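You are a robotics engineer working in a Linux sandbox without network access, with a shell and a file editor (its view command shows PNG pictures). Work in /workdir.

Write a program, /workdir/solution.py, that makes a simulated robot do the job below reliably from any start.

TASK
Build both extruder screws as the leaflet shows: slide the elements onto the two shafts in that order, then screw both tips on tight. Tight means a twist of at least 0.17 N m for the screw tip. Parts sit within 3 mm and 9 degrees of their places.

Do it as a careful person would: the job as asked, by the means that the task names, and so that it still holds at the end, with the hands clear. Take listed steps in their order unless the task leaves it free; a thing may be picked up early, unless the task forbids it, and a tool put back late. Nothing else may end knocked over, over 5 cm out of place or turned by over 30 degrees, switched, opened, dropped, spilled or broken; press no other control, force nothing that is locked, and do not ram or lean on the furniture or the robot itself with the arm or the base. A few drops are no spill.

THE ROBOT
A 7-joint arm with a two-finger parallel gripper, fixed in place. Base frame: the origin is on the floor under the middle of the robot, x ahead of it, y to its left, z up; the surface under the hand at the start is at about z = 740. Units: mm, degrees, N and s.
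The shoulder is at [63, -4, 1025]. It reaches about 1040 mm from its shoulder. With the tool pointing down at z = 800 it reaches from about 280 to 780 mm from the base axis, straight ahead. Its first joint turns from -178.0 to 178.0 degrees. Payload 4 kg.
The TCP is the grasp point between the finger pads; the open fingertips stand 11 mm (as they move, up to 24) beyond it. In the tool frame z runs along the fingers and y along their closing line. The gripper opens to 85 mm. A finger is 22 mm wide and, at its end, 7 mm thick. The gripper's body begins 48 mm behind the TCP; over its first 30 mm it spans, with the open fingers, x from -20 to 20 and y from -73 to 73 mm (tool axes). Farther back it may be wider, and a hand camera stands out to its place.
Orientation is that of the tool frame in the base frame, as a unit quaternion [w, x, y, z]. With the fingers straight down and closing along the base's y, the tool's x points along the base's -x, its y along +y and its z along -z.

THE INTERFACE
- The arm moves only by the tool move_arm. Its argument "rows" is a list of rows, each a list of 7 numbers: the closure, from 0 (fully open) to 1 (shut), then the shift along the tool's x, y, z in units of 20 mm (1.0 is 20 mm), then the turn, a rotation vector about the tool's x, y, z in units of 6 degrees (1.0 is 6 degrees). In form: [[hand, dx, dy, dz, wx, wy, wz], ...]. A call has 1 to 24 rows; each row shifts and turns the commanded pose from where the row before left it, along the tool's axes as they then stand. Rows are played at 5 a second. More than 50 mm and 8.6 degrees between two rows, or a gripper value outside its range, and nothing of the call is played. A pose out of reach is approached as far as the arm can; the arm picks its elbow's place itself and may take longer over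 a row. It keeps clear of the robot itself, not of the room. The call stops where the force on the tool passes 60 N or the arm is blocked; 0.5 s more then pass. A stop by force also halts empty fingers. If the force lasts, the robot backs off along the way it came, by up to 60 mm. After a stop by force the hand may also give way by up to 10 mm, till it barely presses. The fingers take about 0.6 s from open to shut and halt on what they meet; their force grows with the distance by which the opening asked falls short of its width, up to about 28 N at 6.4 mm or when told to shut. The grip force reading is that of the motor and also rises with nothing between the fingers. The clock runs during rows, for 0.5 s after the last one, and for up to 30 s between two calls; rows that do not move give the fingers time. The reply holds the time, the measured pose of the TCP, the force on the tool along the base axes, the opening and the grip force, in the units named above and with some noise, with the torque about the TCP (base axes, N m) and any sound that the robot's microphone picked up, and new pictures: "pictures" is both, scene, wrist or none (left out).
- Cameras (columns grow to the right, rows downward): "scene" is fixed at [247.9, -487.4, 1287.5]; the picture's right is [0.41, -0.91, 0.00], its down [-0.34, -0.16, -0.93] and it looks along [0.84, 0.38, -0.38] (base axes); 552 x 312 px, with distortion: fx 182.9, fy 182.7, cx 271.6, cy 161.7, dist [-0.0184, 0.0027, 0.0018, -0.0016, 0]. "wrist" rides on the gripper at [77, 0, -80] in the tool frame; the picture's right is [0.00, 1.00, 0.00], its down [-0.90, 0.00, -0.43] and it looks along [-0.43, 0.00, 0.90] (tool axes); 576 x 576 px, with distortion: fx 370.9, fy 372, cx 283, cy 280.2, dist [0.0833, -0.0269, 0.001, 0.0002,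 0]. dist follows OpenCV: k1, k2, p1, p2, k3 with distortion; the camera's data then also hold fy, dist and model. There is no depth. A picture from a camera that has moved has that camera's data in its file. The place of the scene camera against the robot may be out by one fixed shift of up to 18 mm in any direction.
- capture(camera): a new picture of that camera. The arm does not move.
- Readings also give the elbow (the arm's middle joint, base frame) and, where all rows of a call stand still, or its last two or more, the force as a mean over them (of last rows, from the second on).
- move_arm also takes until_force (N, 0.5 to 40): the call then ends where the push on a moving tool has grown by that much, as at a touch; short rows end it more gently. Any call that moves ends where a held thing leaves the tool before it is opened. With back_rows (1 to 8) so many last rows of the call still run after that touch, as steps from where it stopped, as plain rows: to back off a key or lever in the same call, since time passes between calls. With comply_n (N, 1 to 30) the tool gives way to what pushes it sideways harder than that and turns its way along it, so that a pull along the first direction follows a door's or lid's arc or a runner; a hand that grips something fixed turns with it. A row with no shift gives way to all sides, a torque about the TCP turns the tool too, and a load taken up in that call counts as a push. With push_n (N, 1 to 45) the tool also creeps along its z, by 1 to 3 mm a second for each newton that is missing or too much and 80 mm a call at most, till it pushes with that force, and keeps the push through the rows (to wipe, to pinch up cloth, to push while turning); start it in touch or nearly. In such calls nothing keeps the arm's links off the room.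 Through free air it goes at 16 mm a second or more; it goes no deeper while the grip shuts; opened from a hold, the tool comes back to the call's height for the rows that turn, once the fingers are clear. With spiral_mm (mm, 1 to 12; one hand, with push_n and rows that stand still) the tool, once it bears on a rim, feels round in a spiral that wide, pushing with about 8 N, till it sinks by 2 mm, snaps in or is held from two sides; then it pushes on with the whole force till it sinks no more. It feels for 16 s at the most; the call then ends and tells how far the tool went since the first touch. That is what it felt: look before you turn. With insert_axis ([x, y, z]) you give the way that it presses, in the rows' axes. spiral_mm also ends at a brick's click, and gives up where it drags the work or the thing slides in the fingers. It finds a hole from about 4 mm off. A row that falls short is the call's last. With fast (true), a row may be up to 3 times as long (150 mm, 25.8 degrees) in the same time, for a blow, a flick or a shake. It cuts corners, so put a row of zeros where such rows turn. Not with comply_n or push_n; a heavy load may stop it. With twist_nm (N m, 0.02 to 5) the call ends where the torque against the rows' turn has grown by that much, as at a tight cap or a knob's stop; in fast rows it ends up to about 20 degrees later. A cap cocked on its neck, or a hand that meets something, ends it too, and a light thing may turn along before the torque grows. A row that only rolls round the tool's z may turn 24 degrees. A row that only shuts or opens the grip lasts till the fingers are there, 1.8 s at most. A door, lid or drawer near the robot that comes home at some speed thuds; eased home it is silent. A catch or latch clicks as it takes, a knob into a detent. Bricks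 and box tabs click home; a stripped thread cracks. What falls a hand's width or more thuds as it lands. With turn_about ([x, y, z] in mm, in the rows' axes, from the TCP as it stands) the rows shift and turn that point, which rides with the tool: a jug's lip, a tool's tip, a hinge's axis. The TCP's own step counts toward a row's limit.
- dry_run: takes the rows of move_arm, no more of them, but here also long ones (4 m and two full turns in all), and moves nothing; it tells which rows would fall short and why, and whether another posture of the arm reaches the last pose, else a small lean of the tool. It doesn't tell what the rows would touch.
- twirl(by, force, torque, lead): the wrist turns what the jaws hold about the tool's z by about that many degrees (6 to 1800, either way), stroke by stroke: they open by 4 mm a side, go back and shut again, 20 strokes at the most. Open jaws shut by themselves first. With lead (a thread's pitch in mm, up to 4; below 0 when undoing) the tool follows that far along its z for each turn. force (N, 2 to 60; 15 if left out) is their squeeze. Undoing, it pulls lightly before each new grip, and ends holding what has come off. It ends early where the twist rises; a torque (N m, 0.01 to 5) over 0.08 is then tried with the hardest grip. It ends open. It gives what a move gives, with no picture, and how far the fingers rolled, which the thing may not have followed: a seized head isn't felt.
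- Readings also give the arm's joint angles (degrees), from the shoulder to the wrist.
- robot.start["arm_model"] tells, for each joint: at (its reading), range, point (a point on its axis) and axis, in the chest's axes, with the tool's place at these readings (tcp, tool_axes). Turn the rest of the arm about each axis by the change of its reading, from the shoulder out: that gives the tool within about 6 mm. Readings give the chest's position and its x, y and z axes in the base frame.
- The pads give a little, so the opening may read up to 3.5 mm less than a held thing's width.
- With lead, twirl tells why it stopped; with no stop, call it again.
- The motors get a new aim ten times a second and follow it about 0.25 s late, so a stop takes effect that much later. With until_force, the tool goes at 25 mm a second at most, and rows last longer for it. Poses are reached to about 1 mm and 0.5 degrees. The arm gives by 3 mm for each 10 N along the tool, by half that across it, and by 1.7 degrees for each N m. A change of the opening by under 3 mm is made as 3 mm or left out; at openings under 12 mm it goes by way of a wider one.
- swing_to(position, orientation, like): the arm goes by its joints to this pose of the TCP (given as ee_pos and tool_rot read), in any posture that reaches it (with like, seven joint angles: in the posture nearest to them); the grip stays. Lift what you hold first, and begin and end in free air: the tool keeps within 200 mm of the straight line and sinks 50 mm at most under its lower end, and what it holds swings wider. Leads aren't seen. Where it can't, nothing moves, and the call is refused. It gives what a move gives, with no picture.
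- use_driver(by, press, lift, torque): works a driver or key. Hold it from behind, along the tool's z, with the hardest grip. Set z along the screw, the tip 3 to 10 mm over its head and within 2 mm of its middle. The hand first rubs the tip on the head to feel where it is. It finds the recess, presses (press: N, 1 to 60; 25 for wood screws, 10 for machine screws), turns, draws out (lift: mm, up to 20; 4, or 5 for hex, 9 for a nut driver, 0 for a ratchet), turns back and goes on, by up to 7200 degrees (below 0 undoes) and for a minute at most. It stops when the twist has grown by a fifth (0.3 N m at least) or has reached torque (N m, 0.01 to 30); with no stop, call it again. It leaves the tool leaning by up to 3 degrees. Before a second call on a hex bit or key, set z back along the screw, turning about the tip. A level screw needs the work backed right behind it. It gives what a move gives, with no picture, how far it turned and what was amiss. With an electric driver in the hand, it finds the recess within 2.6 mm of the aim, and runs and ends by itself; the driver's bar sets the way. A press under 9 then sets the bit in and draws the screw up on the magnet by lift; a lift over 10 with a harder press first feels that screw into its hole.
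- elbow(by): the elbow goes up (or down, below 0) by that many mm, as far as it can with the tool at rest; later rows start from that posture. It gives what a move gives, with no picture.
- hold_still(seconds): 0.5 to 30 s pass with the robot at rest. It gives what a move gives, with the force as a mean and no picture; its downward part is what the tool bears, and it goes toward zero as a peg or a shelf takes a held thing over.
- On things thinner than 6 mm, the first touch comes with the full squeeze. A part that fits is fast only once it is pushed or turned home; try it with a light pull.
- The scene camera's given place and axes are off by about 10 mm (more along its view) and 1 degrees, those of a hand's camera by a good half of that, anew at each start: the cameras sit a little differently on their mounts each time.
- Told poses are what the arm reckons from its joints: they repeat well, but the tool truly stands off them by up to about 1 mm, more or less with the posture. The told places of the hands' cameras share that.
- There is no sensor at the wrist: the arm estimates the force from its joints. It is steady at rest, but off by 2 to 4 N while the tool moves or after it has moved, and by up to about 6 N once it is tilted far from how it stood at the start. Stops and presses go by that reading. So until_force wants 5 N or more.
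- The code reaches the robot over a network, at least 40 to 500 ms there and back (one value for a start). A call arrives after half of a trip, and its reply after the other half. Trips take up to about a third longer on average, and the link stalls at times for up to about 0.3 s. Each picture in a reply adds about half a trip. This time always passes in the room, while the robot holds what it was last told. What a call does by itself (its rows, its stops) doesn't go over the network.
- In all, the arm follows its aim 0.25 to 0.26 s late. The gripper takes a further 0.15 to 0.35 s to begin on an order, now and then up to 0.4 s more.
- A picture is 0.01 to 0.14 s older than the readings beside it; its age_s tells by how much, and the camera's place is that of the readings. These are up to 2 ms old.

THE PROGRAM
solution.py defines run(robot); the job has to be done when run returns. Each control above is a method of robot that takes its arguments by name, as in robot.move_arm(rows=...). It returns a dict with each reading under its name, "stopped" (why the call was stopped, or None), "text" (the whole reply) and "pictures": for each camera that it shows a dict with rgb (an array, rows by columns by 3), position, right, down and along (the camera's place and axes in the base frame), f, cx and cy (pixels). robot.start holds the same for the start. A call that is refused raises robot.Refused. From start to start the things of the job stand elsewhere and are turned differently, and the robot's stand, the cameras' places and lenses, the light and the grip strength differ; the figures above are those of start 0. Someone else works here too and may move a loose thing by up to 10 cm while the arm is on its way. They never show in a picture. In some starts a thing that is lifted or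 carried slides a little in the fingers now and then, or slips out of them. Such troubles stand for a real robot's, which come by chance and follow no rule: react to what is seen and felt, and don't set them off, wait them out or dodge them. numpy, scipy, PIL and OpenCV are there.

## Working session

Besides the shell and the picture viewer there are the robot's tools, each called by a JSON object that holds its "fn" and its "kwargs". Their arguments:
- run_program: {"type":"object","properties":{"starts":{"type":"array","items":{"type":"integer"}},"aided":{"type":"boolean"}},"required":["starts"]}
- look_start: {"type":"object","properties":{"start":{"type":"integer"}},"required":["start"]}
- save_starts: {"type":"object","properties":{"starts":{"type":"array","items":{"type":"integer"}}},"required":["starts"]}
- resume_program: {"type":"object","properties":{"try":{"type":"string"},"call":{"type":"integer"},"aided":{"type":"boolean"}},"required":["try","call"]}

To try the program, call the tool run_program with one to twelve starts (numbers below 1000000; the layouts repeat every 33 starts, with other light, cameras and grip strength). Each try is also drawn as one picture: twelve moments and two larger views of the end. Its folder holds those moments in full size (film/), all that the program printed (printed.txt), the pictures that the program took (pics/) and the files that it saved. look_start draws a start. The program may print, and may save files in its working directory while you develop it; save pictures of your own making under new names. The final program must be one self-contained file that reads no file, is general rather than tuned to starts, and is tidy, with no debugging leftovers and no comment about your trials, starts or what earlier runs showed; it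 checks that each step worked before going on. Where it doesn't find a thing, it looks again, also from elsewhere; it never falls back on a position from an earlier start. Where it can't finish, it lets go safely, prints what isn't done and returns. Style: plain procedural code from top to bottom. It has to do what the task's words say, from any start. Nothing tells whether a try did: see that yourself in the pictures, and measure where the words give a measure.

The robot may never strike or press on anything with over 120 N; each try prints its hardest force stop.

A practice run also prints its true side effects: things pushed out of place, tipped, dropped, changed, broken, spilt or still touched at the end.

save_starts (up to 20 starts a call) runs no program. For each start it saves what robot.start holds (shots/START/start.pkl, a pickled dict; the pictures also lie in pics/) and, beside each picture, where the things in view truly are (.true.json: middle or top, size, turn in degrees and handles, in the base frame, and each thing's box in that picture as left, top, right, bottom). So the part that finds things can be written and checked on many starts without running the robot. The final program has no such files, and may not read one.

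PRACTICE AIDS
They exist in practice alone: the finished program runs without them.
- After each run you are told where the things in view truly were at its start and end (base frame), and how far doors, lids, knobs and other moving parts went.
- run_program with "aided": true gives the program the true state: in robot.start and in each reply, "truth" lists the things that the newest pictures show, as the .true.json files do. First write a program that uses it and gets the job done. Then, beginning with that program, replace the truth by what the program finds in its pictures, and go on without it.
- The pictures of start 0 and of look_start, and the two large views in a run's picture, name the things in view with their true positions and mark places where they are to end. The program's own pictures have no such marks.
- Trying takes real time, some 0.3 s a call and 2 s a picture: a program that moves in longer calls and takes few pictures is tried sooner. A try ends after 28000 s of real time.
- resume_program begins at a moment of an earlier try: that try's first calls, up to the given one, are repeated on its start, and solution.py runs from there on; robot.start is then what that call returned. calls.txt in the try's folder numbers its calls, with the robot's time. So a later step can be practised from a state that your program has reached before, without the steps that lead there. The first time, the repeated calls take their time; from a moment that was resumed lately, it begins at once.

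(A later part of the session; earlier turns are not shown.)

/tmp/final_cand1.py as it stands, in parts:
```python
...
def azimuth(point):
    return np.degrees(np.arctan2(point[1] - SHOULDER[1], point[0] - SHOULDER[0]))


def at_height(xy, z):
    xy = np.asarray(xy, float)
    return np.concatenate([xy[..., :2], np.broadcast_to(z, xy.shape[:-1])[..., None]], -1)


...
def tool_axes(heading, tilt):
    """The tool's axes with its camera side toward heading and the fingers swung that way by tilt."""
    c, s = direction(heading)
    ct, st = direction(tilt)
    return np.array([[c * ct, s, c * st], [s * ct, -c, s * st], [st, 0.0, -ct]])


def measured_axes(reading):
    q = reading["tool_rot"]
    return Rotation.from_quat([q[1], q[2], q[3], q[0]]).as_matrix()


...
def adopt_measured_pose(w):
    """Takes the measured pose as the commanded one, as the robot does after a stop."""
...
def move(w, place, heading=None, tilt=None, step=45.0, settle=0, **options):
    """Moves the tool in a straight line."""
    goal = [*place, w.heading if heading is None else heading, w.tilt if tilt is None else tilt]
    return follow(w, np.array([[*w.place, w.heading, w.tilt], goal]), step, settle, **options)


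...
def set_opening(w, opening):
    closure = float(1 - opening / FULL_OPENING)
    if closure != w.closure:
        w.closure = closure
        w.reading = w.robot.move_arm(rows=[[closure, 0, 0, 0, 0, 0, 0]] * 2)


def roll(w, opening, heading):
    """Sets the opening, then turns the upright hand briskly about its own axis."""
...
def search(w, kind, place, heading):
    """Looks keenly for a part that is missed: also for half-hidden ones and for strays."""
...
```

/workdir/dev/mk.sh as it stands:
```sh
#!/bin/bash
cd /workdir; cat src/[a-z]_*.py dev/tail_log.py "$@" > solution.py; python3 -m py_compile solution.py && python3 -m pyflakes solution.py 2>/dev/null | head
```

{"fn": "resume_program", "kwargs": {"try": "041_start130", "call": 324, "aided": true}}

```text
start 130: the program ran to its end; ended at 759 s after 66 calls; force stops 0; side effects: ext tip1 is still touched; picture: runs/054_start130/film.png
truly, at the start (base frame, mm): conveying element middle [417.0, 168.0, 753.0], turned 162.0 degrees; kneading block middle [499.0, 250.0, 750.0], turned -108.0 degrees; reverse element middle [596.0, 233.0, 747.0], turned -132.0 degrees; conveying element middle [749.0, 75.0, 753.0], turned -25.0 degrees; mixing element middle [676.0, 19.0, 748.0], turned -68.0 degrees; kneading block middle [727.0, 152.0, 750.0], turned -70.0 degrees; conveying element middle [704.0, 242.0, 753.0], turned -52.0 degrees; conveying element middle [398.0, 5.0, 753.0], turned 149.0 degrees; kneading block middle [383.0, -62.0, 750.0], turned 79.0 degrees; reverse element middle [723.0, -120.0, 747.0], turned 82.0 degrees; conveying element middle [479.0, 146.0, 753.0], turned -174.0 degrees; mixing element middle [716.0, -210.0, 748.0], turned 27.0 degrees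; kneading block middle [438.0, -181.0, 750.0], turned -32.0 degrees; conveying element middle [580.0, -156.0, 753.0], turned 64.0 degrees; screw tip middle [694.0, 356.0, 754.0], turned -56.0 degrees; screw tip middle [671.0, -73.0, 754.0], turned -1.0 degrees
truly, at the end (base frame, mm): conveying element middle [590.0, 95.0, 911.0], turned -96.0 degrees; kneading block middle [590.0, 95.0, 888.0], turned -94.0 degrees; reverse element middle [590.0, 95.0, 829.0], turned -93.0 degrees; conveying element middle [590.0, 95.0, 789.0], turned -91.0 degrees; mixing element middle [590.0, 5.0, 870.0], turned -90.0 degrees; kneading block middle [590.0, 95.0, 812.0], turned -92.0 degrees; conveying element middle [590.0, 5.0, 789.0], turned -89.0 degrees; conveying element middle [590.0, 6.0, 911.0], turned -90.0 degrees; kneading block middle [590.0, 5.0, 888.0], turned 90.0 degrees; reverse element middle [590.0, 5.0, 829.0], turned 90.0 degrees; conveying element middle [590.0, 5.0, 849.0], turned -90.0 degrees; mixing element middle [590.0, 95.0, 870.0], turned -33.0 degrees; kneading block middle [590.0, 5.0, 812.0], turned 91.0 degrees; conveying element middle [590.0, 95.0, 849.0], turned 87.0 degrees; screw tip middle [590.0, 95.0, 938.0], turned 91.0 degrees; leaflet middle [894.0, -42.0, 873.0], turned -89.0 degrees
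  1.7 -3.9] T [0.05 0.01 0.  ] w 15.6 g 20.2 
  push 8 96(-93) [ 0.2  0.4 15.5] F [ -1.6  -0.7 -17.1] T [ 0.12 -0.1   0.  ] w 15.2 g 19.5 
  turn 95(-93) [ 1.1  0.6 16.5] F [ -0.8  -1.2 -17.3] T [-0.05  0.1  -0.06] w 14.4 g 20.2 
  turn 95(-93) [ 1.3 -0.1 16.9] F [  0.6   0.9 -18.7] T [0.16 0.02 0.01] w 14.0 g 20.3 
cone 963.0 95(-93) [ 0.2  0.4 15.7] F [-0.8  1.2 -3.7] T [0.06 0.06 0.07] w 15.2 g 20.1 
  push 16 95(-93) [ 0.1  0.3 15.7] F [ -5.   -4.9 -29.3] T [ 0.2  -0.09  0.07] w 15.2 g 20.0 
  turn 95(-93) [ 1.5  1.1 14.7] F [ -3.7  -1.  -29.1] T [ 0.04  0.36 -0.13] w 16.0 g 19.2 
  turn 95(-94) [ 2.  -0.2 14.1] F [  1.9   0.8 -28.4] T [ 0.17 -0.29 -0.13] w 17.2 g 19.9 
cone 963.0 95(-94) [ 0.3  0.6 15.5] F [-3.4 -0.1 -4.4] T [0.03 0.48 0.15] w 15.6 g 19.6 
  push 24 95(-94) [ 0.   0.4 15.5] F [ -7.7  -7.  -42.4] T [0.27 0.37 0.15] w 15.6 g 20.2 
  turn 94(-94) [ 1.7  1.1 12. ] F [ -2.2  -0.7 -36.3] T [ 0.22 -0.31 -0.21] w 19.5 g 20.0 
  turn 94(-94) [ 4.1 -0.2  9.8] F [  2.1   0.3 -32.7] T [ 0.   -0.22 -0.34] w 21.8 g 20.3 
cone 961.5 94(-94) [ 0.2  0.3 13.5] F [-1.2  1.3 -2.3] T [0.13 0.07 0.07] w 17.9 g 19.4 
  push 0 94(-94) [ 0.2  0.3 13.5] F [-1.4  1.4 -2.2] T [0.13 0.1  0.08] w 17.9 g 19.5 
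  turn 94(-94) [ 0.3  0.2 17.7] F [-1.6  0.8 -9.9] T [0.22 0.07 0.  ] w 13.3 g 20.1 
  turn 94(-94) [ 0.6 -0.3 19.1] F [ -2.3   0.1 -14. ] T [-0.1   0.28  0.02] w 11.3 g 20.2 
cone 961.5 94(-94) [ 0.4  0.7 14.2] F [-0.9 -0.8 -4. ] T [-0.12  0.06 -0.05] w 17.2 g 19.7 
  push 8 94(-94) [ 0.4  0.7 14.2] F [ -2.1  -2.7 -16.5] T [-0.06  0.03 -0.05] w 17.2 g 19.6 
  turn 93(-94) [ 1.1  0.6 14.5] F [  0.    2.3 -18. ] T [ 0.09  0.03 -0.18] w 16.4 g 19.6 
  turn 93(-94) [ 1.5  0.1 15. ] F [  0.8   2.  -19. ] T [ 0.11 -0.38 -0.16] w 16.0 g 19.4 
cone 961.5 93(-94) [ 0.3  0.2 13.8] F [-0.8  0.1 -2.7] T [-0.    0.06  0.07] w 17.6 g 19.5 
  push 16 93(-94) [ 0.2  0.  13.8] F [ -3.2  -4.1 -28. ] T [ 0.2  -0.06  0.06] w 17.6 g 20.0 
  turn 93(-95) [ 2.   1.1 12.8] F [ -0.7  -2.4 -30.3] T [-0.26 -0.19 -0.27] w 18.7 g 19.8 
  turn 92(-95) [ 2.7 -0.1 11.6] F [  0.2   2.7 -26.1] T [ 0.26 -0.04 -0.25] w 20.3 g 19.8 
cone 961.5 92(-95) [ 0.2  0.7 13.1] F [-0.2  1.  -3.2] T [ 0.05 -0.25 -0.06] w 17.9 g 19.4 
  push 24 92(-95) [ 0.   0.4 13.1] F [ -5.1  -6.  -41.4] T [ 0.35 -0.4  -0.06] w 17.9 g 19.9 
  turn 92(-95) [ 2.2  1.2 10. ] F [ -5.   -1.9 -37.4] T [ 0.08 -0.04 -0.3 ] w 21.8 g 19.8 
  turn 91(-96) [ 4.3 -0.2  9.8] F [  1.2   0.3 -37. ] T [-0.01 -0.21 -0.29] w 22.2 g 19.9
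```

```bash
cd /workdir && cat > dev/e_tw3.py <<'EOF'
def _run(robot):
    w = SimpleNamespace(robot=robot, reading=robot.start, closure=1-37/85)
    adopt_measured_pose(w); w.reading=robot.hold_still(seconds=.5)
    tip=lambda: min([t for t in robot.truth if t['name']=='screw tip'],key=lambda t:np.linalg.norm(np.array(t['centre'])-w.place))
    top=lambda: min([t for t in robot.truth if t['name']=='conveying element'],key=lambda t:np.linalg.norm(np.array(t['centre'])-w.place))
    xy=np.array([590.,95.3]); az=azimuth(xy); P=at_height(xy,950.5)
    def back(h=60): roll(w,37,az+h); move(w,P,az+h,0.)
    def show(s): r=w.reading; print(s,'%d(%d)'%(tip()['yaw'],top()['yaw']),np.round((np.array(r['ee_pos'])-P)@w.axes,1),'F',np.round(np.array(r['ft_force'])@measured_axes(r),1),'w',r['width'],(r['stopped'] or '')[:40])
    for i in range(3): back(); roll(w,0,az-60)
    show('plain')
    for L in (30,35):
        back(0); set_opening(w,0); X,Y=w.axes[:,0],w.axes[:,1]
        for T in (0,12,16,19,22,25):
            ok=move(w,P+L*Y+T*X,step=4); show('L%d T%d'%(L,T))
            if not ok: break
        move(w,P,step=8)
    for L,T in ((33,16),(36,18),(38,19)):
      for step in (7.5,20):
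        back(40); set_opening(w,0); X,Y=w.axes[:,0],w.axes[:,1]
        move(w,P+L*Y+T*X,step=6)
        w.reading=robot.move_arm(rows=[[1,0,0,0,0,0,step/6]]*int(80/step),turn_about=[-T,-L,0]); h=w.heading-step*int(80/step); w.axes=tool_axes(h,0); show('roll L%d T%d %s'%(L,T,step))
        if w.reading['stopped']: adopt_measured_pose(w)
        else: w.heading=h; w.place=P+L*w.axes[:,1]+T*w.axes[:,0]
        move(w,P,step=8)
EOF
dev/mk.sh dev/e_tw3.py
```

```text
(no output)
```

{"fn": "resume_program", "kwargs": {"try": "041_start130", "call": 324, "aided": true}}

```text
start 130: the program crashed; ended at 702 s after 35 calls; force stops 0; side effects: ext feed00 is still touched; ext tip1 is still touched; picture: runs/055_start130/film.png
truly, at the start (base frame, mm): conveying element middle [417.0, 168.0, 753.0], turned 162.0 degrees; kneading block middle [499.0, 250.0, 750.0], turned -108.0 degrees; reverse element middle [596.0, 233.0, 747.0], turned -132.0 degrees; conveying element middle [749.0, 75.0, 753.0], turned -25.0 degrees; mixing element middle [676.0, 19.0, 748.0], turned -68.0 degrees; kneading block middle [727.0, 152.0, 750.0], turned -70.0 degrees; conveying element middle [704.0, 242.0, 753.0], turned -52.0 degrees; conveying element middle [398.0, 5.0, 753.0], turned 149.0 degrees; kneading block middle [383.0, -62.0, 750.0], turned 79.0 degrees; reverse element middle [723.0, -120.0, 747.0], turned 82.0 degrees; conveying element middle [479.0, 146.0, 753.0], turned -174.0 degrees; mixing element middle [716.0, -210.0, 748.0], turned 27.0 degrees; kneading block middle [438.0, -181.0, 750.0], turned -32.0 degrees; conveying element middle [580.0, -156.0, 753.0], turned 64.0 degrees; screw tip middle [694.0, 356.0, 754.0],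 turned -56.0 degrees; screw tip middle [671.0, -73.0, 754.0], turned -1.0 degrees
truly, at the end (base frame, mm): conveying element middle [590.0, 95.0, 911.0], turned -93.0 degrees; kneading block middle [590.0, 95.0, 888.0], turned -92.0 degrees; reverse element middle [590.0, 95.0, 829.0], turned -92.0 degrees; conveying element middle [590.0, 95.0, 789.0], turned -90.0 degrees; mixing element middle [590.0, 5.0, 870.0], turned -90.0 degrees; kneading block middle [590.0, 95.0, 812.0], turned -91.0 degrees; conveying element middle [590.0, 5.0, 789.0], turned -89.0 degrees; conveying element middle [590.0, 6.0, 911.0], turned -90.0 degrees; kneading block middle [590.0, 5.0, 888.0], turned 90.0 degrees; reverse element middle [590.0, 5.0, 829.0], turned 90.0 degrees; conveying element middle [590.0, 5.0, 849.0], turned -90.0 degrees; mixing element middle [590.0, 95.0, 870.0], turned -32.0 degrees; kneading block middle [590.0, 5.0, 812.0], turned 91.0 degrees; conveying element middle [590.0, 95.0, 849.0], turned 88.0 degrees; screw tip middle [590.0, 95.0, 938.0], turned 88.0 degrees; leaflet middle [894.0, -42.0, 873.0], turned -89.0 degrees
plain 96(-93) [-1.9 -0.1 -0.6] F [-0.6  0.8 -1.6] w 24.2 
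L30 T0 96(-93) [-0.2  1.   0.7] F [  2.  -29.3   1.9] w 23.8 
L30 T12 96(-93) [5.9 1.  1. ] F [-13.5 -30.5  -1.5] w 23.8 
L30 T16 95(-93) [9.3 0.8 1.3] F [-12.7 -31.1  -0.1] w 23.8 
L30 T19 88(-93) [23.1  8.7 -0.5] F [  7.4 -12.5   0.8] w 12.1 
L30 T22 88(-93) [19.2 28.7 -0.4] F [-1.8 -0.1  2. ] w 0.0 stopped in row 1: the held thing left th
L35 T0 88(-93) [ 0.3  1.7 -9.8] F [-1.2 -2.2 -5.8] w 30.0 stopped in row 5: the held thing left th
roll L33 T16 7.5 87(-93) [ 2.  -2.3  2.2] F [-4.7 -1.8 -1.2] w 24.2 stopped in row 1: the held thing left th
Traceback (most recent call last):
  File "solution.py", line 1482, in run
    try: _run(Spy(robot))
         ~~~~^^^^^^^^^^^^
  File "solution.py", line 1522, in _run
    w.reading=robot.move_arm(rows=[[1,0,0,0,0,0,step/6]]*int(80/step),turn_about=[-T,-L,0]); h=w.heading-step*int(80/step); w.axes=tool_axes(h,0); show('roll L%d T%d %s'%(L,T,step))
              ~~~~~~~~~~~~~~^^^^^^^^^^^^^^^^^^^^^^^^^^^^^^^^^^^^^^^^^^^^^^^^^^^^^^^^^^^^^^^
  File "solution.py", line 1451, in g
    r=f(**kw); s.n+=1
Refused: row 1 steps farther than a row can; nothing moved
```

```bash
cd /workdir && python3 - <<'EOF'
import glob,re,numpy as np
out=[]
for r in sorted(glob.glob('runs/04[1-6]*/trace.txt')):
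    L=open(r).read().split('\n'); cur=None
    for i,l in enumerate(L[:-1]):
        m=re.match(r'\s+tip \[\((\S+), (\S+)\)\]',L[i+1])
        if not m: continue
        yaw,z=float(m[1]),float(m[2])
        if 'lower<start_thread' in l: cur=dict(y=yaw,tot=0,g=[],seq=[]); continue
        if cur is None: continue
        d=(cur['y']-yaw+20)%360-20; cur['tot']+=d; cur['y']=yaw
        if re.match(r'\d+  (roll<turn_tip|start_thread<)',l): cur['g'].append(float(re.search(r' g([\d.]+)',l)[1])); cur['seq'].append((int(cur['tot']),int(z)-900))
        if 'feel_top' in l and cur['g']:
            g=np.median(cur['g']); out.append((round(cur['tot']-1426-0.7*g),round(g),cur['seq'][:7],int(z),r[5:-10])); cur=None
out.sort()
print(np.percentile([o[0] for o in out],[0,5,25,50,75,85,95,100]))
for o in out[:3]+out[50:53]+out[-14:]: print(*o)
EOF
```

```text
[-15.    -2.     0.     1.     3.     6.05  31.05  71.  ]
-15 37 [(160, 42), (400, 41), (641, 40), (881, 40), (1121, 39), (1361, 38), (1440, 38)] 938 044_start337
-4 24 [(161, 42), (389, 41), (627, 41), (867, 40), (1106, 39), (1346, 38), (1439, 38)] 938 044_start333
-4 29 [(159, 42), (400, 41), (641, 40), (884, 40), (1126, 39), (1367, 38), (1438, 38)] 938 045_start343
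1 26 [(156, 42), (399, 41), (643, 40), (885, 40), (1126, 39), (1366, 38), (1442, 38)] 938 041_start101
1 28 [(159, 42), (403, 41), (647, 40), (888, 40), (1129, 39), (1369, 38), (1443, 38)] 938 043_start321
1 28 [(160, 42), (395, 41), (634, 41), (873, 40), (1113, 39), (1353, 38), (1443, 38)] 938 045_start342
19 30 [(159, 42), (400, 41), (642, 40), (885, 40), (1126, 39), (1367, 38), (1460, 38)] 938 044_start339
21 32 [(159, 42), (400, 41), (641, 40), (881, 40), (1120, 39), (1361, 38), (1464, 38)] 938 041_start106
24 32 [(159, 42), (401, 41), (643, 40), (883, 40), (1124, 39), (1364, 38), (1468, 38)] 938 042_start204
24 40 [(161, 42), (402, 41), (643, 40), (883, 40), (1124, 39), (1365, 38), (1473, 38)] 938 042_start207
26 29 [(4, 43), (246, 42), (487, 41), (728, 40), (969, 39), (1209, 39), (1446, 38)] 938 046_start354
27 41 [(161, 42), (401, 41), (642, 40), (883, 40), (1124, 39), (1365, 38), (1478, 38)] 938 045_start341
28 41 [(159, 42), (400, 41), (643, 40), (886, 40), (1128, 39), (1369, 38), (1478, 38)] 938 045_start341
31 43 [(159, 42), (400, 41), (641, 40), (882, 40), (1123, 39), (1364, 38), (1482, 38)] 938 045_start349
32 26 [(158, 42), (399, 41), (639, 40), (879, 40), (1119, 39), (1359, 38), (1470, 38)] 938 044_start331
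32 43 [(160, 42), (401, 41), (643, 40), (885, 40), (1127, 39), (1370, 38), (1484, 38)] 938 045_start349
39 24 [(161, 42), (401, 41), (642, 40), (884, 40), (1125, 39), (1367, 38), (1474, 38)] 938 045_start333
39 28 [(160, 42), (396, 41), (635, 41), (875, 40), (1114, 39), (1354, 38), (1473, 38)] 938 043_start30
56 34 [(160, 42), (401, 41), (643, 40), (885, 40), (1127, 39), (1369, 38), (1495, 38)] 938 043_start320
71 42 [(161, 42), (400, 41), (640, 40), (880, 40), (1119, 39), (1359, 38), (1519, 37)] 937 045_start346
```

```bash
cd /workdir && cat > dev/e_tw3.py <<'EOF'
def _run(robot):
    w = SimpleNamespace(robot=robot, reading=robot.start, closure=1-37/85)
    adopt_measured_pose(w); w.reading=robot.hold_still(seconds=.5)
    tip=lambda: min([t for t in robot.truth if t['name']=='screw tip'],key=lambda t:np.linalg.norm(np.array(t['centre'])-w.place))
    top=lambda: min([t for t in robot.truth if t['name']=='conveying element'],key=lambda t:np.linalg.norm(np.array(t['centre'])-w.place))
    xy=np.array([590.,95.3]); az=azimuth(xy); P=at_height(xy,950.5)
    def back(h=60): roll(w,37,az+h); move(w,P,az+h,0.)
    def show(s): r=w.reading; print(s,'%d(%d)'%(tip()['yaw'],top()['yaw']),np.round((np.array(r['ee_pos'])-P)@w.axes,1),'F',np.round(np.array(r['ft_force'])@measured_axes(r),1),'w',r['width'],(r['stopped'] or '')[:40])
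    for i in range(3): back(); roll(w,0,az-60)
    show('plain')
    for L,T,turns,fast in [(20,0,[7]*6,0),(28,3,[7]*6,0),(35,6,[7]*6,0),(35,6,[7,0]*6,0),(38,7,[7]*8,0),(28,3,[20]*3,1),(35,6,[20]*3,1),(35,6,[20,0,0]*3,1),(35,6,[20,0,0]*3,1)]:
        back(40); set_opening(w,0); X,Y=w.axes[:,0],w.axes[:,1]
        move(w,P+L*Y+T*X,step=8)
        w.reading=robot.move_arm(rows=[[1,0,0,0,0,0,t/6] for t in turns],turn_about=[-T,-L,0],fast=bool(fast)); h=w.heading-sum(turns); w.axes=tool_axes(h,0); show('L%d T%d %s'%(L,T,turns[:3]))
        if w.reading['stopped']: adopt_measured_pose(w)
        else: w.heading=h; w.place=P+L*w.axes[:,1]+T*w.axes[:,0]
        move(w,P,step=8); show('     eased')
    set_opening(w,37)
EOF
dev/mk.sh dev/e_tw3.py
```

```text
(no output)
```

{"fn": "resume_program", "kwargs": {"try": "041_start130", "call": 324, "aided": true}}

```text
start 130: the program ran to its end; ended at 751 s after 65 calls; force stops 0; side effects: none; picture: runs/056_start130/film.png
truly, at the start (base frame, mm): conveying element middle [417.0, 168.0, 753.0], turned 162.0 degrees; kneading block middle [499.0, 250.0, 750.0], turned -108.0 degrees; reverse element middle [596.0, 233.0, 747.0], turned -132.0 degrees; conveying element middle [749.0, 75.0, 753.0], turned -25.0 degrees; mixing element middle [676.0, 19.0, 748.0], turned -68.0 degrees; kneading block middle [727.0, 152.0, 750.0], turned -70.0 degrees; conveying element middle [704.0, 242.0, 753.0], turned -52.0 degrees; conveying element middle [398.0, 5.0, 753.0], turned 149.0 degrees; kneading block middle [383.0, -62.0, 750.0], turned 79.0 degrees; reverse element middle [723.0, -120.0, 747.0], turned 82.0 degrees; conveying element middle [479.0, 146.0, 753.0], turned -174.0 degrees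; mixing element middle [716.0, -210.0, 748.0], turned 27.0 degrees; kneading block middle [438.0, -181.0, 750.0], turned -32.0 degrees; conveying element middle [580.0, -156.0, 753.0], turned 64.0 degrees; screw tip middle [694.0, 356.0, 754.0], turned -56.0 degrees; screw tip middle [671.0, -73.0, 754.0], turned -1.0 degrees
truly, at the end (base frame, mm): conveying element middle [590.0, 95.0, 911.0], turned -94.0 degrees; kneading block middle [590.0, 95.0, 888.0], turned -93.0 degrees; reverse element middle [590.0, 95.0, 829.0], turned -92.0 degrees; conveying element middle [590.0, 95.0, 789.0], turned -91.0 degrees; mixing element middle [590.0, 5.0, 870.0], turned -90.0 degrees; kneading block middle [590.0, 95.0, 812.0], turned -91.0 degrees; conveying element middle [590.0, 5.0, 789.0], turned -89.0 degrees; conveying element middle [590.0, 6.0, 911.0], turned -90.0 degrees; kneading block middle [590.0, 5.0, 888.0], turned 90.0 degrees; reverse element middle [590.0, 5.0, 829.0], turned 90.0 degrees; conveying element middle [590.0, 5.0, 849.0], turned -90.0 degrees; mixing element middle [590.0, 95.0, 870.0], turned -33.0 degrees; kneading block middle [590.0, 5.0, 812.0], turned 91.0 degrees; conveying element middle [590.0, 95.0, 849.0], turned 88.0 degrees; screw tip middle [590.0, 95.0, 938.0], turned 93.0 degrees; leaflet middle [894.0, -42.0, 873.0], turned -89.0 degrees
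plain 96(-93) [-1.9 -0.1 -0.6] F [-0.6  0.8 -1.6] w 24.2 
L20 T0 [7, 7, 7] 95(-93) [-4.4  0.7  0.9] F [ -4.9 -18.6  -0.1] w 24.2 
     eased 95(-93) [-4.3  0.1  1. ] F [-5.2  3.2  0.8] w 24.2 
L28 T3 [7, 7, 7] 95(-93) [-1.7  1.   1.2] F [ -6.2 -29.    1.8] w 23.8 
     eased 95(-94) [-1.6 -0.   1.2] F [-2.3  3.5  1.2] w 24.2 
L35 T6 [7, 7, 7] 94(-94) [2.6 1.3 1.2] F [  1.7 -31.2   3.5] w 23.8 
     eased 94(-94) [2.4 0.2 0.5] F [7.2 3.6 1.4] w 24.2 
L35 T6 [7, 0, 7] 94(-94) [0.5 1.5 0.1] F [ -0.9 -32.1   2. ] w 23.8 
     eased 94(-94) [ 0.2  0.1 -0.3] F [-0.3  2.4 -0.8] w 24.2 
L38 T7 [7, 7, 7] 94(-94) [-0.3  1.2  0.1] F [ 2.3 -0.7  0.5] w 24.2 stopped in row 8: the held thing left th
     eased 94(-94) [-0.4  0.1 -0.1] F [ 1.1 -1.6  1.4] w 23.8 
L28 T3 [20, 20, 20] 94(-94) [-4.6  1.4  0.2] F [ -3.4 -33.5   3.2] w 23.0 
     eased 94(-94) [-4.2  0.3  0.2] F [-8.8  0.3  1. ] w 23.8 
L35 T6 [20, 20, 20] 93(-94) [-2.3  1.7 -0.3] F [ -0.1 -34.9   4.7] w 23.8 
     eased 93(-94) [-2.3  0.2 -0.9] F [-5.4 -3.2  0.5] w 23.8 
L35 T6 [20, 0, 0] 93(-94) [-3.1  1.6 -0.6] F [  2.7 -36.8   3.5] w 23.8 
     eased 93(-94) [-2.8  0.2 -0.9] F [-6.8 -0.7  0.8] w 23.8 
L35 T6 [20, 0, 0] 93(-94) [-3.2  1.6 -0.5] F [  1.2 -37.4   3.5] w 23.8 
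     eased 93(-94) [-2.9  0.3 -0.8] F [-7.2 -1.5 -1.9] w 23.8
```

```bash
cd /workdir && cat > dev/e_tw3.py <<'EOF'
def _run(robot):
    w = SimpleNamespace(robot=robot, reading=robot.start, closure=1-37/85)
    adopt_measured_pose(w); w.reading=robot.hold_still(seconds=.5)
    tip=lambda: min([t for t in robot.truth if t['name']=='screw tip'],key=lambda t:np.linalg.norm(np.array(t['centre'])-w.place))
    top=lambda: min([t for t in robot.truth if t['name']=='conveying element'],key=lambda t:np.linalg.norm(np.array(t['centre'])-w.place))
    xy=np.array([590.,95.3]); az=azimuth(xy); P=at_height(xy,950.5)
    def back(h=60): roll(w,37,az+h); move(w,P,az+h,0.)
    def show(s): r=w.reading; d=(np.array(r['ee_pos'])-P)@w.axes; print(s,'%d(%d)'%(tip()['yaw'],top()['yaw']),np.round(d,1),'F',np.round(np.array(r['ft_force'])@measured_axes(r),1),'w',r['width'],(r['stopped'] or '')[:40]); return d
    for i in range(3): back(); roll(w,0,az-60)
    show('plain')
    for L in (15,19):
        back(90); set_opening(w,0); X,Y=w.axes[:,0],w.axes[:,1]
        for T in (0,8,12,15,17,19,21,23,25,27,29):
            ok=move(w,P+L*Y+T*X,step=3); d=show('L%d T%d'%(L,T))
            if not ok or d[0]>5: break
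        move(w,P,step=8)
    for rep in range(4):
        o=[]
        for i in range(4):
            back(110); w.reading=robot.move_arm(rows=[[1.0,0,0,0,0,0,t/6] for t in [0,0]+[20,0]*11]); w.closure=1.0; adopt_measured_pose(w); o.append('%d(%d)'%(tip()['yaw'],top()['yaw']))
        print('jerks',*o)
    set_opening(w,37)
EOF
dev/mk.sh dev/e_tw3.py
```

```text
(no output)
```

{"fn": "resume_program", "kwargs": {"try": "041_start130", "call": 324, "aided": true}}

```text
start 130: the program ran to its end; ended at 862 s after 72 calls; force stops 0; side effects: none; picture: runs/057_start130/film.png
truly, at the start (base frame, mm): conveying element middle [417.0, 168.0, 753.0], turned 162.0 degrees; kneading block middle [499.0, 250.0, 750.0], turned -108.0 degrees; reverse element middle [596.0, 233.0, 747.0], turned -132.0 degrees; conveying element middle [749.0, 75.0, 753.0], turned -25.0 degrees; mixing element middle [676.0, 19.0, 748.0], turned -68.0 degrees; kneading block middle [727.0, 152.0, 750.0], turned -70.0 degrees; conveying element middle [704.0, 242.0, 753.0], turned -52.0 degrees; conveying element middle [398.0, 5.0, 753.0], turned 149.0 degrees; kneading block middle [383.0, -62.0, 750.0], turned 79.0 degrees; reverse element middle [723.0, -120.0, 747.0], turned 82.0 degrees; conveying element middle [479.0, 146.0, 753.0], turned -174.0 degrees; mixing element middle [716.0, -210.0, 748.0], turned 27.0 degrees; kneading block middle [438.0, -181.0, 750.0], turned -32.0 degrees; conveying element middle [580.0, -156.0, 753.0], turned 64.0 degrees; screw tip middle [694.0, 356.0, 754.0], turned -56.0 degrees; screw tip middle [671.0, -73.0, 754.0], turned -1.0 degrees
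truly, at the end (base frame, mm): conveying element middle [590.0, 95.0, 911.0], turned -96.0 degrees; kneading block middle [590.0, 95.0, 888.0], turned -95.0 degrees; reverse element middle [590.0, 95.0, 829.0], turned -93.0 degrees; conveying element middle [590.0, 95.0, 789.0], turned -91.0 degrees; mixing element middle [590.0, 5.0, 870.0], turned -90.0 degrees; kneading block middle [590.0, 95.0, 812.0], turned -92.0 degrees; conveying element middle [590.0, 5.0, 789.0], turned -89.0 degrees; conveying element middle [590.0, 6.0, 911.0], turned -90.0 degrees; kneading block middle [590.0, 5.0, 888.0], turned 90.0 degrees; reverse element middle [590.0, 5.0, 829.0], turned 90.0 degrees; conveying element middle [590.0, 5.0, 849.0], turned -90.0 degrees; mixing element middle [590.0, 95.0, 870.0], turned -34.0 degrees; kneading block middle [590.0, 5.0, 812.0], turned 91.0 degrees; conveying element middle [590.0, 95.0, 849.0], turned 87.0 degrees; screw tip middle [694.0, 356.0, 754.0], turned -56.0 degrees; screw tip middle [590.0, 95.0, 938.0], turned 87.0 degrees
plain 96(-93) [-1.9 -0.1 -0.6] F [-0.6  0.8 -1.6] w 24.2 
L15 T0 96(-93) [1.4 1.  0.8] F [ -0.6 -29.    0.4] w 24.2 
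L15 T8 96(-93) [1.6 1.  0.9] F [ -8.3 -27.3  -0.1] w 24.2 
L15 T12 96(-93) [3.1 1.1 1.1] F [-10.4 -25.2  -0.1] w 24.2 
L15 T15 95(-93) [6.3 1.  1.9] F [-11.7 -27.5   1. ] w 24.2 
L19 T0 95(-93) [5.8 1.1 2.1] F [  3.7 -32.7   1.1] w 23.8 
jerks 94(-94) 93(-94) 92(-95) 92(-95)
jerks 91(-96) 90(-96) 90(-96) 90(-96)
jerks 89(-96) 89(-96) 89(-96) 88(-96)
jerks 88(-96) 88(-96) 87(-96) 87(-96)
```

```bash
cd /workdir && cat > dev/e_tw3.py <<'EOF'
def _run(robot):
    w = SimpleNamespace(robot=robot, reading=robot.start, closure=1-37/85)
    adopt_measured_pose(w); w.reading=robot.hold_still(seconds=.5)
    tip=lambda: min([t for t in robot.truth if t['name']=='screw tip'],key=lambda t:np.linalg.norm(np.array(t['centre'])-w.place))
    xy=np.array([590.,95.3]); az=azimuth(xy); P=at_height(xy,950.5)
    def back(h=60): roll(w,37,az+h); move(w,P,az+h,0.)
    for i in range(3): back(); roll(w,0,az-60)
    for name,turns,k in (('7/row',[7]*6,{}),('22/row',[22]*2,{}),('fast',[25]*2,{'fast':True})):
      for op in (37,0):
        o=[]
        for thr in ((0.03,0.06,0.1,0.14) if op else (0.12,0.16,0.2,0.24,0.28,0.33)):
            hit=''
            for rep in range(4):
                back(20*rep); set_opening(w,op)
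                w.reading=robot.move_arm(rows=[[w.closure,0,0,0,0,0,t/6] for t in turns],twist_nm=thr,**k); adopt_measured_pose(w)
                hit+='x' if w.reading['stopped'] else '.'
            o.append('%.2f:%s'%(thr,hit))
        print(name,'open' if op else 'shut',*o,tip()['yaw'])
    set_opening(w,37)
EOF
dev/mk.sh dev/e_tw3.py
```

```text
(no output)
```

{"fn": "resume_program", "kwargs": {"try": "041_start130", "call": 324, "aided": true}}

```text
start 130: the program ran to its end; ended at 1269 s after 443 calls; force stops 0; side effects: none; picture: runs/058_start130/film.png
truly, at the start (base frame, mm): conveying element middle [417.0, 168.0, 753.0], turned 162.0 degrees; kneading block middle [499.0, 250.0, 750.0], turned -108.0 degrees; reverse element middle [596.0, 233.0, 747.0], turned -132.0 degrees; conveying element middle [749.0, 75.0, 753.0], turned -25.0 degrees; mixing element middle [676.0, 19.0, 748.0], turned -68.0 degrees; kneading block middle [727.0, 152.0, 750.0], turned -70.0 degrees; conveying element middle [704.0, 242.0, 753.0], turned -52.0 degrees; conveying element middle [398.0, 5.0, 753.0], turned 149.0 degrees; kneading block middle [383.0, -62.0, 750.0], turned 79.0 degrees; reverse element middle [723.0, -120.0, 747.0], turned 82.0 degrees; conveying element middle [479.0, 146.0, 753.0], turned -174.0 degrees; mixing element middle [716.0, -210.0, 748.0], turned 27.0 degrees; kneading block middle [438.0, -181.0, 750.0], turned -32.0 degrees; conveying element middle [580.0, -156.0, 753.0], turned 64.0 degrees; screw tip middle [694.0, 356.0, 754.0], turned -56.0 degrees; screw tip middle [671.0, -73.0, 754.0], turned -1.0 degrees
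truly, at the end (base frame, mm): conveying element middle [590.0, 95.0, 911.0], turned -96.0 degrees; kneading block middle [590.0, 95.0, 888.0], turned -95.0 degrees; reverse element middle [590.0, 95.0, 829.0], turned -93.0 degrees; conveying element middle [590.0, 95.0, 789.0], turned -91.0 degrees; mixing element middle [590.0, 5.0, 870.0], turned -90.0 degrees; kneading block middle [590.0, 95.0, 812.0], turned -92.0 degrees; conveying element middle [590.0, 5.0, 789.0], turned -89.0 degrees; conveying element middle [590.0, 6.0, 911.0], turned -90.0 degrees; kneading block middle [590.0, 5.0, 888.0], turned 90.0 degrees; reverse element middle [590.0, 5.0, 829.0], turned 90.0 degrees; conveying element middle [590.0, 5.0, 849.0], turned -90.0 degrees; mixing element middle [590.0, 95.0, 870.0], turned -33.0 degrees; kneading block middle [590.0, 5.0, 812.0], turned 91.0 degrees; conveying element middle [590.0, 95.0, 849.0], turned 87.0 degrees; screw tip middle [590.0, 95.0, 938.0], turned 88.0 degrees; leaflet middle [894.0, -42.0, 873.0], turned -89.0 degrees
7/row open 0.03:.xxx 0.06:.x.x 0.10:x... 0.14:x... 96.0
7/row shut 0.12:xxxx 0.16:.xxx 0.20:xxxx 0.24:.x.. 0.28:..x. 0.33:..x. 91.0
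22/row open 0.03:xxxx 0.06:xx.x 0.10:xx.x 0.14:.... 91.0
22/row shut 0.12:xxxx 0.16:.xxx 0.20:.xxx 0.24:x..x 0.28:...x 0.33:..x. 89.0
fast open 0.03:xxxx 0.06:.xxx 0.10:x..x 0.14:.... 89.0
fast shut 0.12:xxxx 0.16:xxxx 0.20:.xx. 0.24:.x.. 0.28:.... 0.33:.... 88.0
```

```bash
cd /workdir && cat > dev/e_tw3.py <<'EOF'
def _run(robot):
    w = SimpleNamespace(robot=robot, reading=robot.start, closure=1-37/85)
    adopt_measured_pose(w); w.reading=robot.hold_still(seconds=.5)
    tip=lambda: min([t for t in robot.truth if t['name']=='screw tip'],key=lambda t:np.linalg.norm(np.array(t['centre'])-w.place))
    top=lambda: min([t for t in robot.truth if t['name']=='conveying element'],key=lambda t:np.linalg.norm(np.array(t['centre'])-w.place))
    xy=np.array([590.,95.3]); az=azimuth(xy); P=at_height(xy,950.5)
    def back(h=60): roll(w,37,az+h); move(w,P,az+h,0.)
    def show(s): r=w.reading; d=(np.array(r['ee_pos'])-P)@w.axes; print(s,'%d(%d)'%(tip()['yaw'],top()['yaw']),np.round(d,1),'F',np.round(np.array(r['ft_force'])@measured_axes(r),1),'w',r['width'],(r['stopped'] or '')[:40]); return d
    for i in range(3): back(); roll(w,0,az-60)
    show('plain')
    for zc,push in ((962,14),(962,22),(963,22),(962,26)):
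        set_opening(w,37); Q=at_height(xy,zc); move(w,Q,az+30,0.); set_opening(w,0)
        move(w,Q-[0,0,push],step=6); show('cone %d push %d'%(zc,push))
        roll(w,0,az-35); show('  turn')
        move(w,Q,step=8)
    for L in (20,24):
        set_opening(w,85); move(w,P-[0,0,11],az+90,0.); X,Y=w.axes[:,0],w.axes[:,1]; Q=P-[0,0,11]+30.5*Y-4*X
        move(w,Q-3*Y,step=10)
        for T in (0,12,16,19,21,23,25,27,29):
            ok=move(w,Q+L*Y+T*X,step=4); d=show('L%d T%d'%(L,T))
            if not ok or d[0]>3: break
        move(w,Q-3*Y+4*X,step=8)
EOF
dev/mk.sh dev/e_tw3.py
```

```text
(no output)
```

```bash
cd /workdir && wc -l src/*.py && cat dev/e_tw3.py && cat dev/mk.sh && tail -5 solution.py
```

```text
   42 src/a_head.py
   44 src/b_geo.py
   92 src/c_cam.py
  134 src/d_move.py
   70 src/e_stand.py
  217 src/f_parts.py
  189 src/g_fit.py
  205 src/h_plan.py
   92 src/i_survey.py
  299 src/j_act.py
   50 src/k_main.py
 1434 total
def _run(robot):
    w = SimpleNamespace(robot=robot, reading=robot.start, closure=1-37/85)
    adopt_measured_pose(w); w.reading=robot.hold_still(seconds=.5)
    tip=lambda: min([t for t in robot.truth if t['name']=='screw tip'],key=lambda t:np.linalg.norm(np.array(t['centre'])-w.place))
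    top=lambda: min([t for t in robot.truth if t['name']=='conveying element'],key=lambda t:np.linalg.norm(np.array(t['centre'])-w.place))
    xy=np.array([590.,95.3]); az=azimuth(xy); P=at_height(xy,950.5)
    def back(h=60): roll(w,37,az+h); move(w,P,az+h,0.)
    def show(s): r=w.reading; d=(np.array(r['ee_pos'])-P)@w.axes; print(s,'%d(%d)'%(tip()['yaw'],top()['yaw']),np.round(d,1),'F',np.round(np.array(r['ft_force'])@measured_axes(r),1),'w',r['width'],(r['stopped'] or '')[:40]); return d
    for i in range(3): back(); roll(w,0,az-60)
    show('plain')
    for zc,push in ((962,14),(962,22),(963,22),(962,26)):
        set_opening(w,37); Q=at_height(xy,zc); move(w,Q,az+30,0.); set_opening(w,0)
        move(w,Q-[0,0,push],step=6); show('cone %d push %d'%(zc,push))
        roll(w,0,az-35); show('  turn')
        move(w,Q,step=8)
    for L in (20,24):
        set_opening(w,85); move(w,P-[0,0,11],az+90,0.); X,Y=w.axes[:,0],w.axes[:,1]; Q=P-[0,0,11]+30.5*Y-4*X
        move(w,Q-3*Y,step=10)
        for T in (0,12,16,19,21,23,25,27,29):
            ok=move(w,Q+L*Y+T*X,step=4); d=show('L%d T%d'%(L,T))
            if not ok or d[0]>3: break
        move(w,Q-3*Y+4*X,step=8)
#!/bin/bash
cd /workdir; cat src/[a-z]_*.py dev/tail_log.py "$@" > solution.py; python3 -m py_compile solution.py && python3 -m pyflakes solution.py 2>/dev/null | head
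        move(w,Q-3*Y,step=10)
        for T in (0,12,16,19,21,23,25,27,29):
            ok=move(w,Q+L*Y+T*X,step=4); d=show('L%d T%d'%(L,T))
            if not ok or d[0]>3: break
        move(w,Q-3*Y+4*X,step=8)
```

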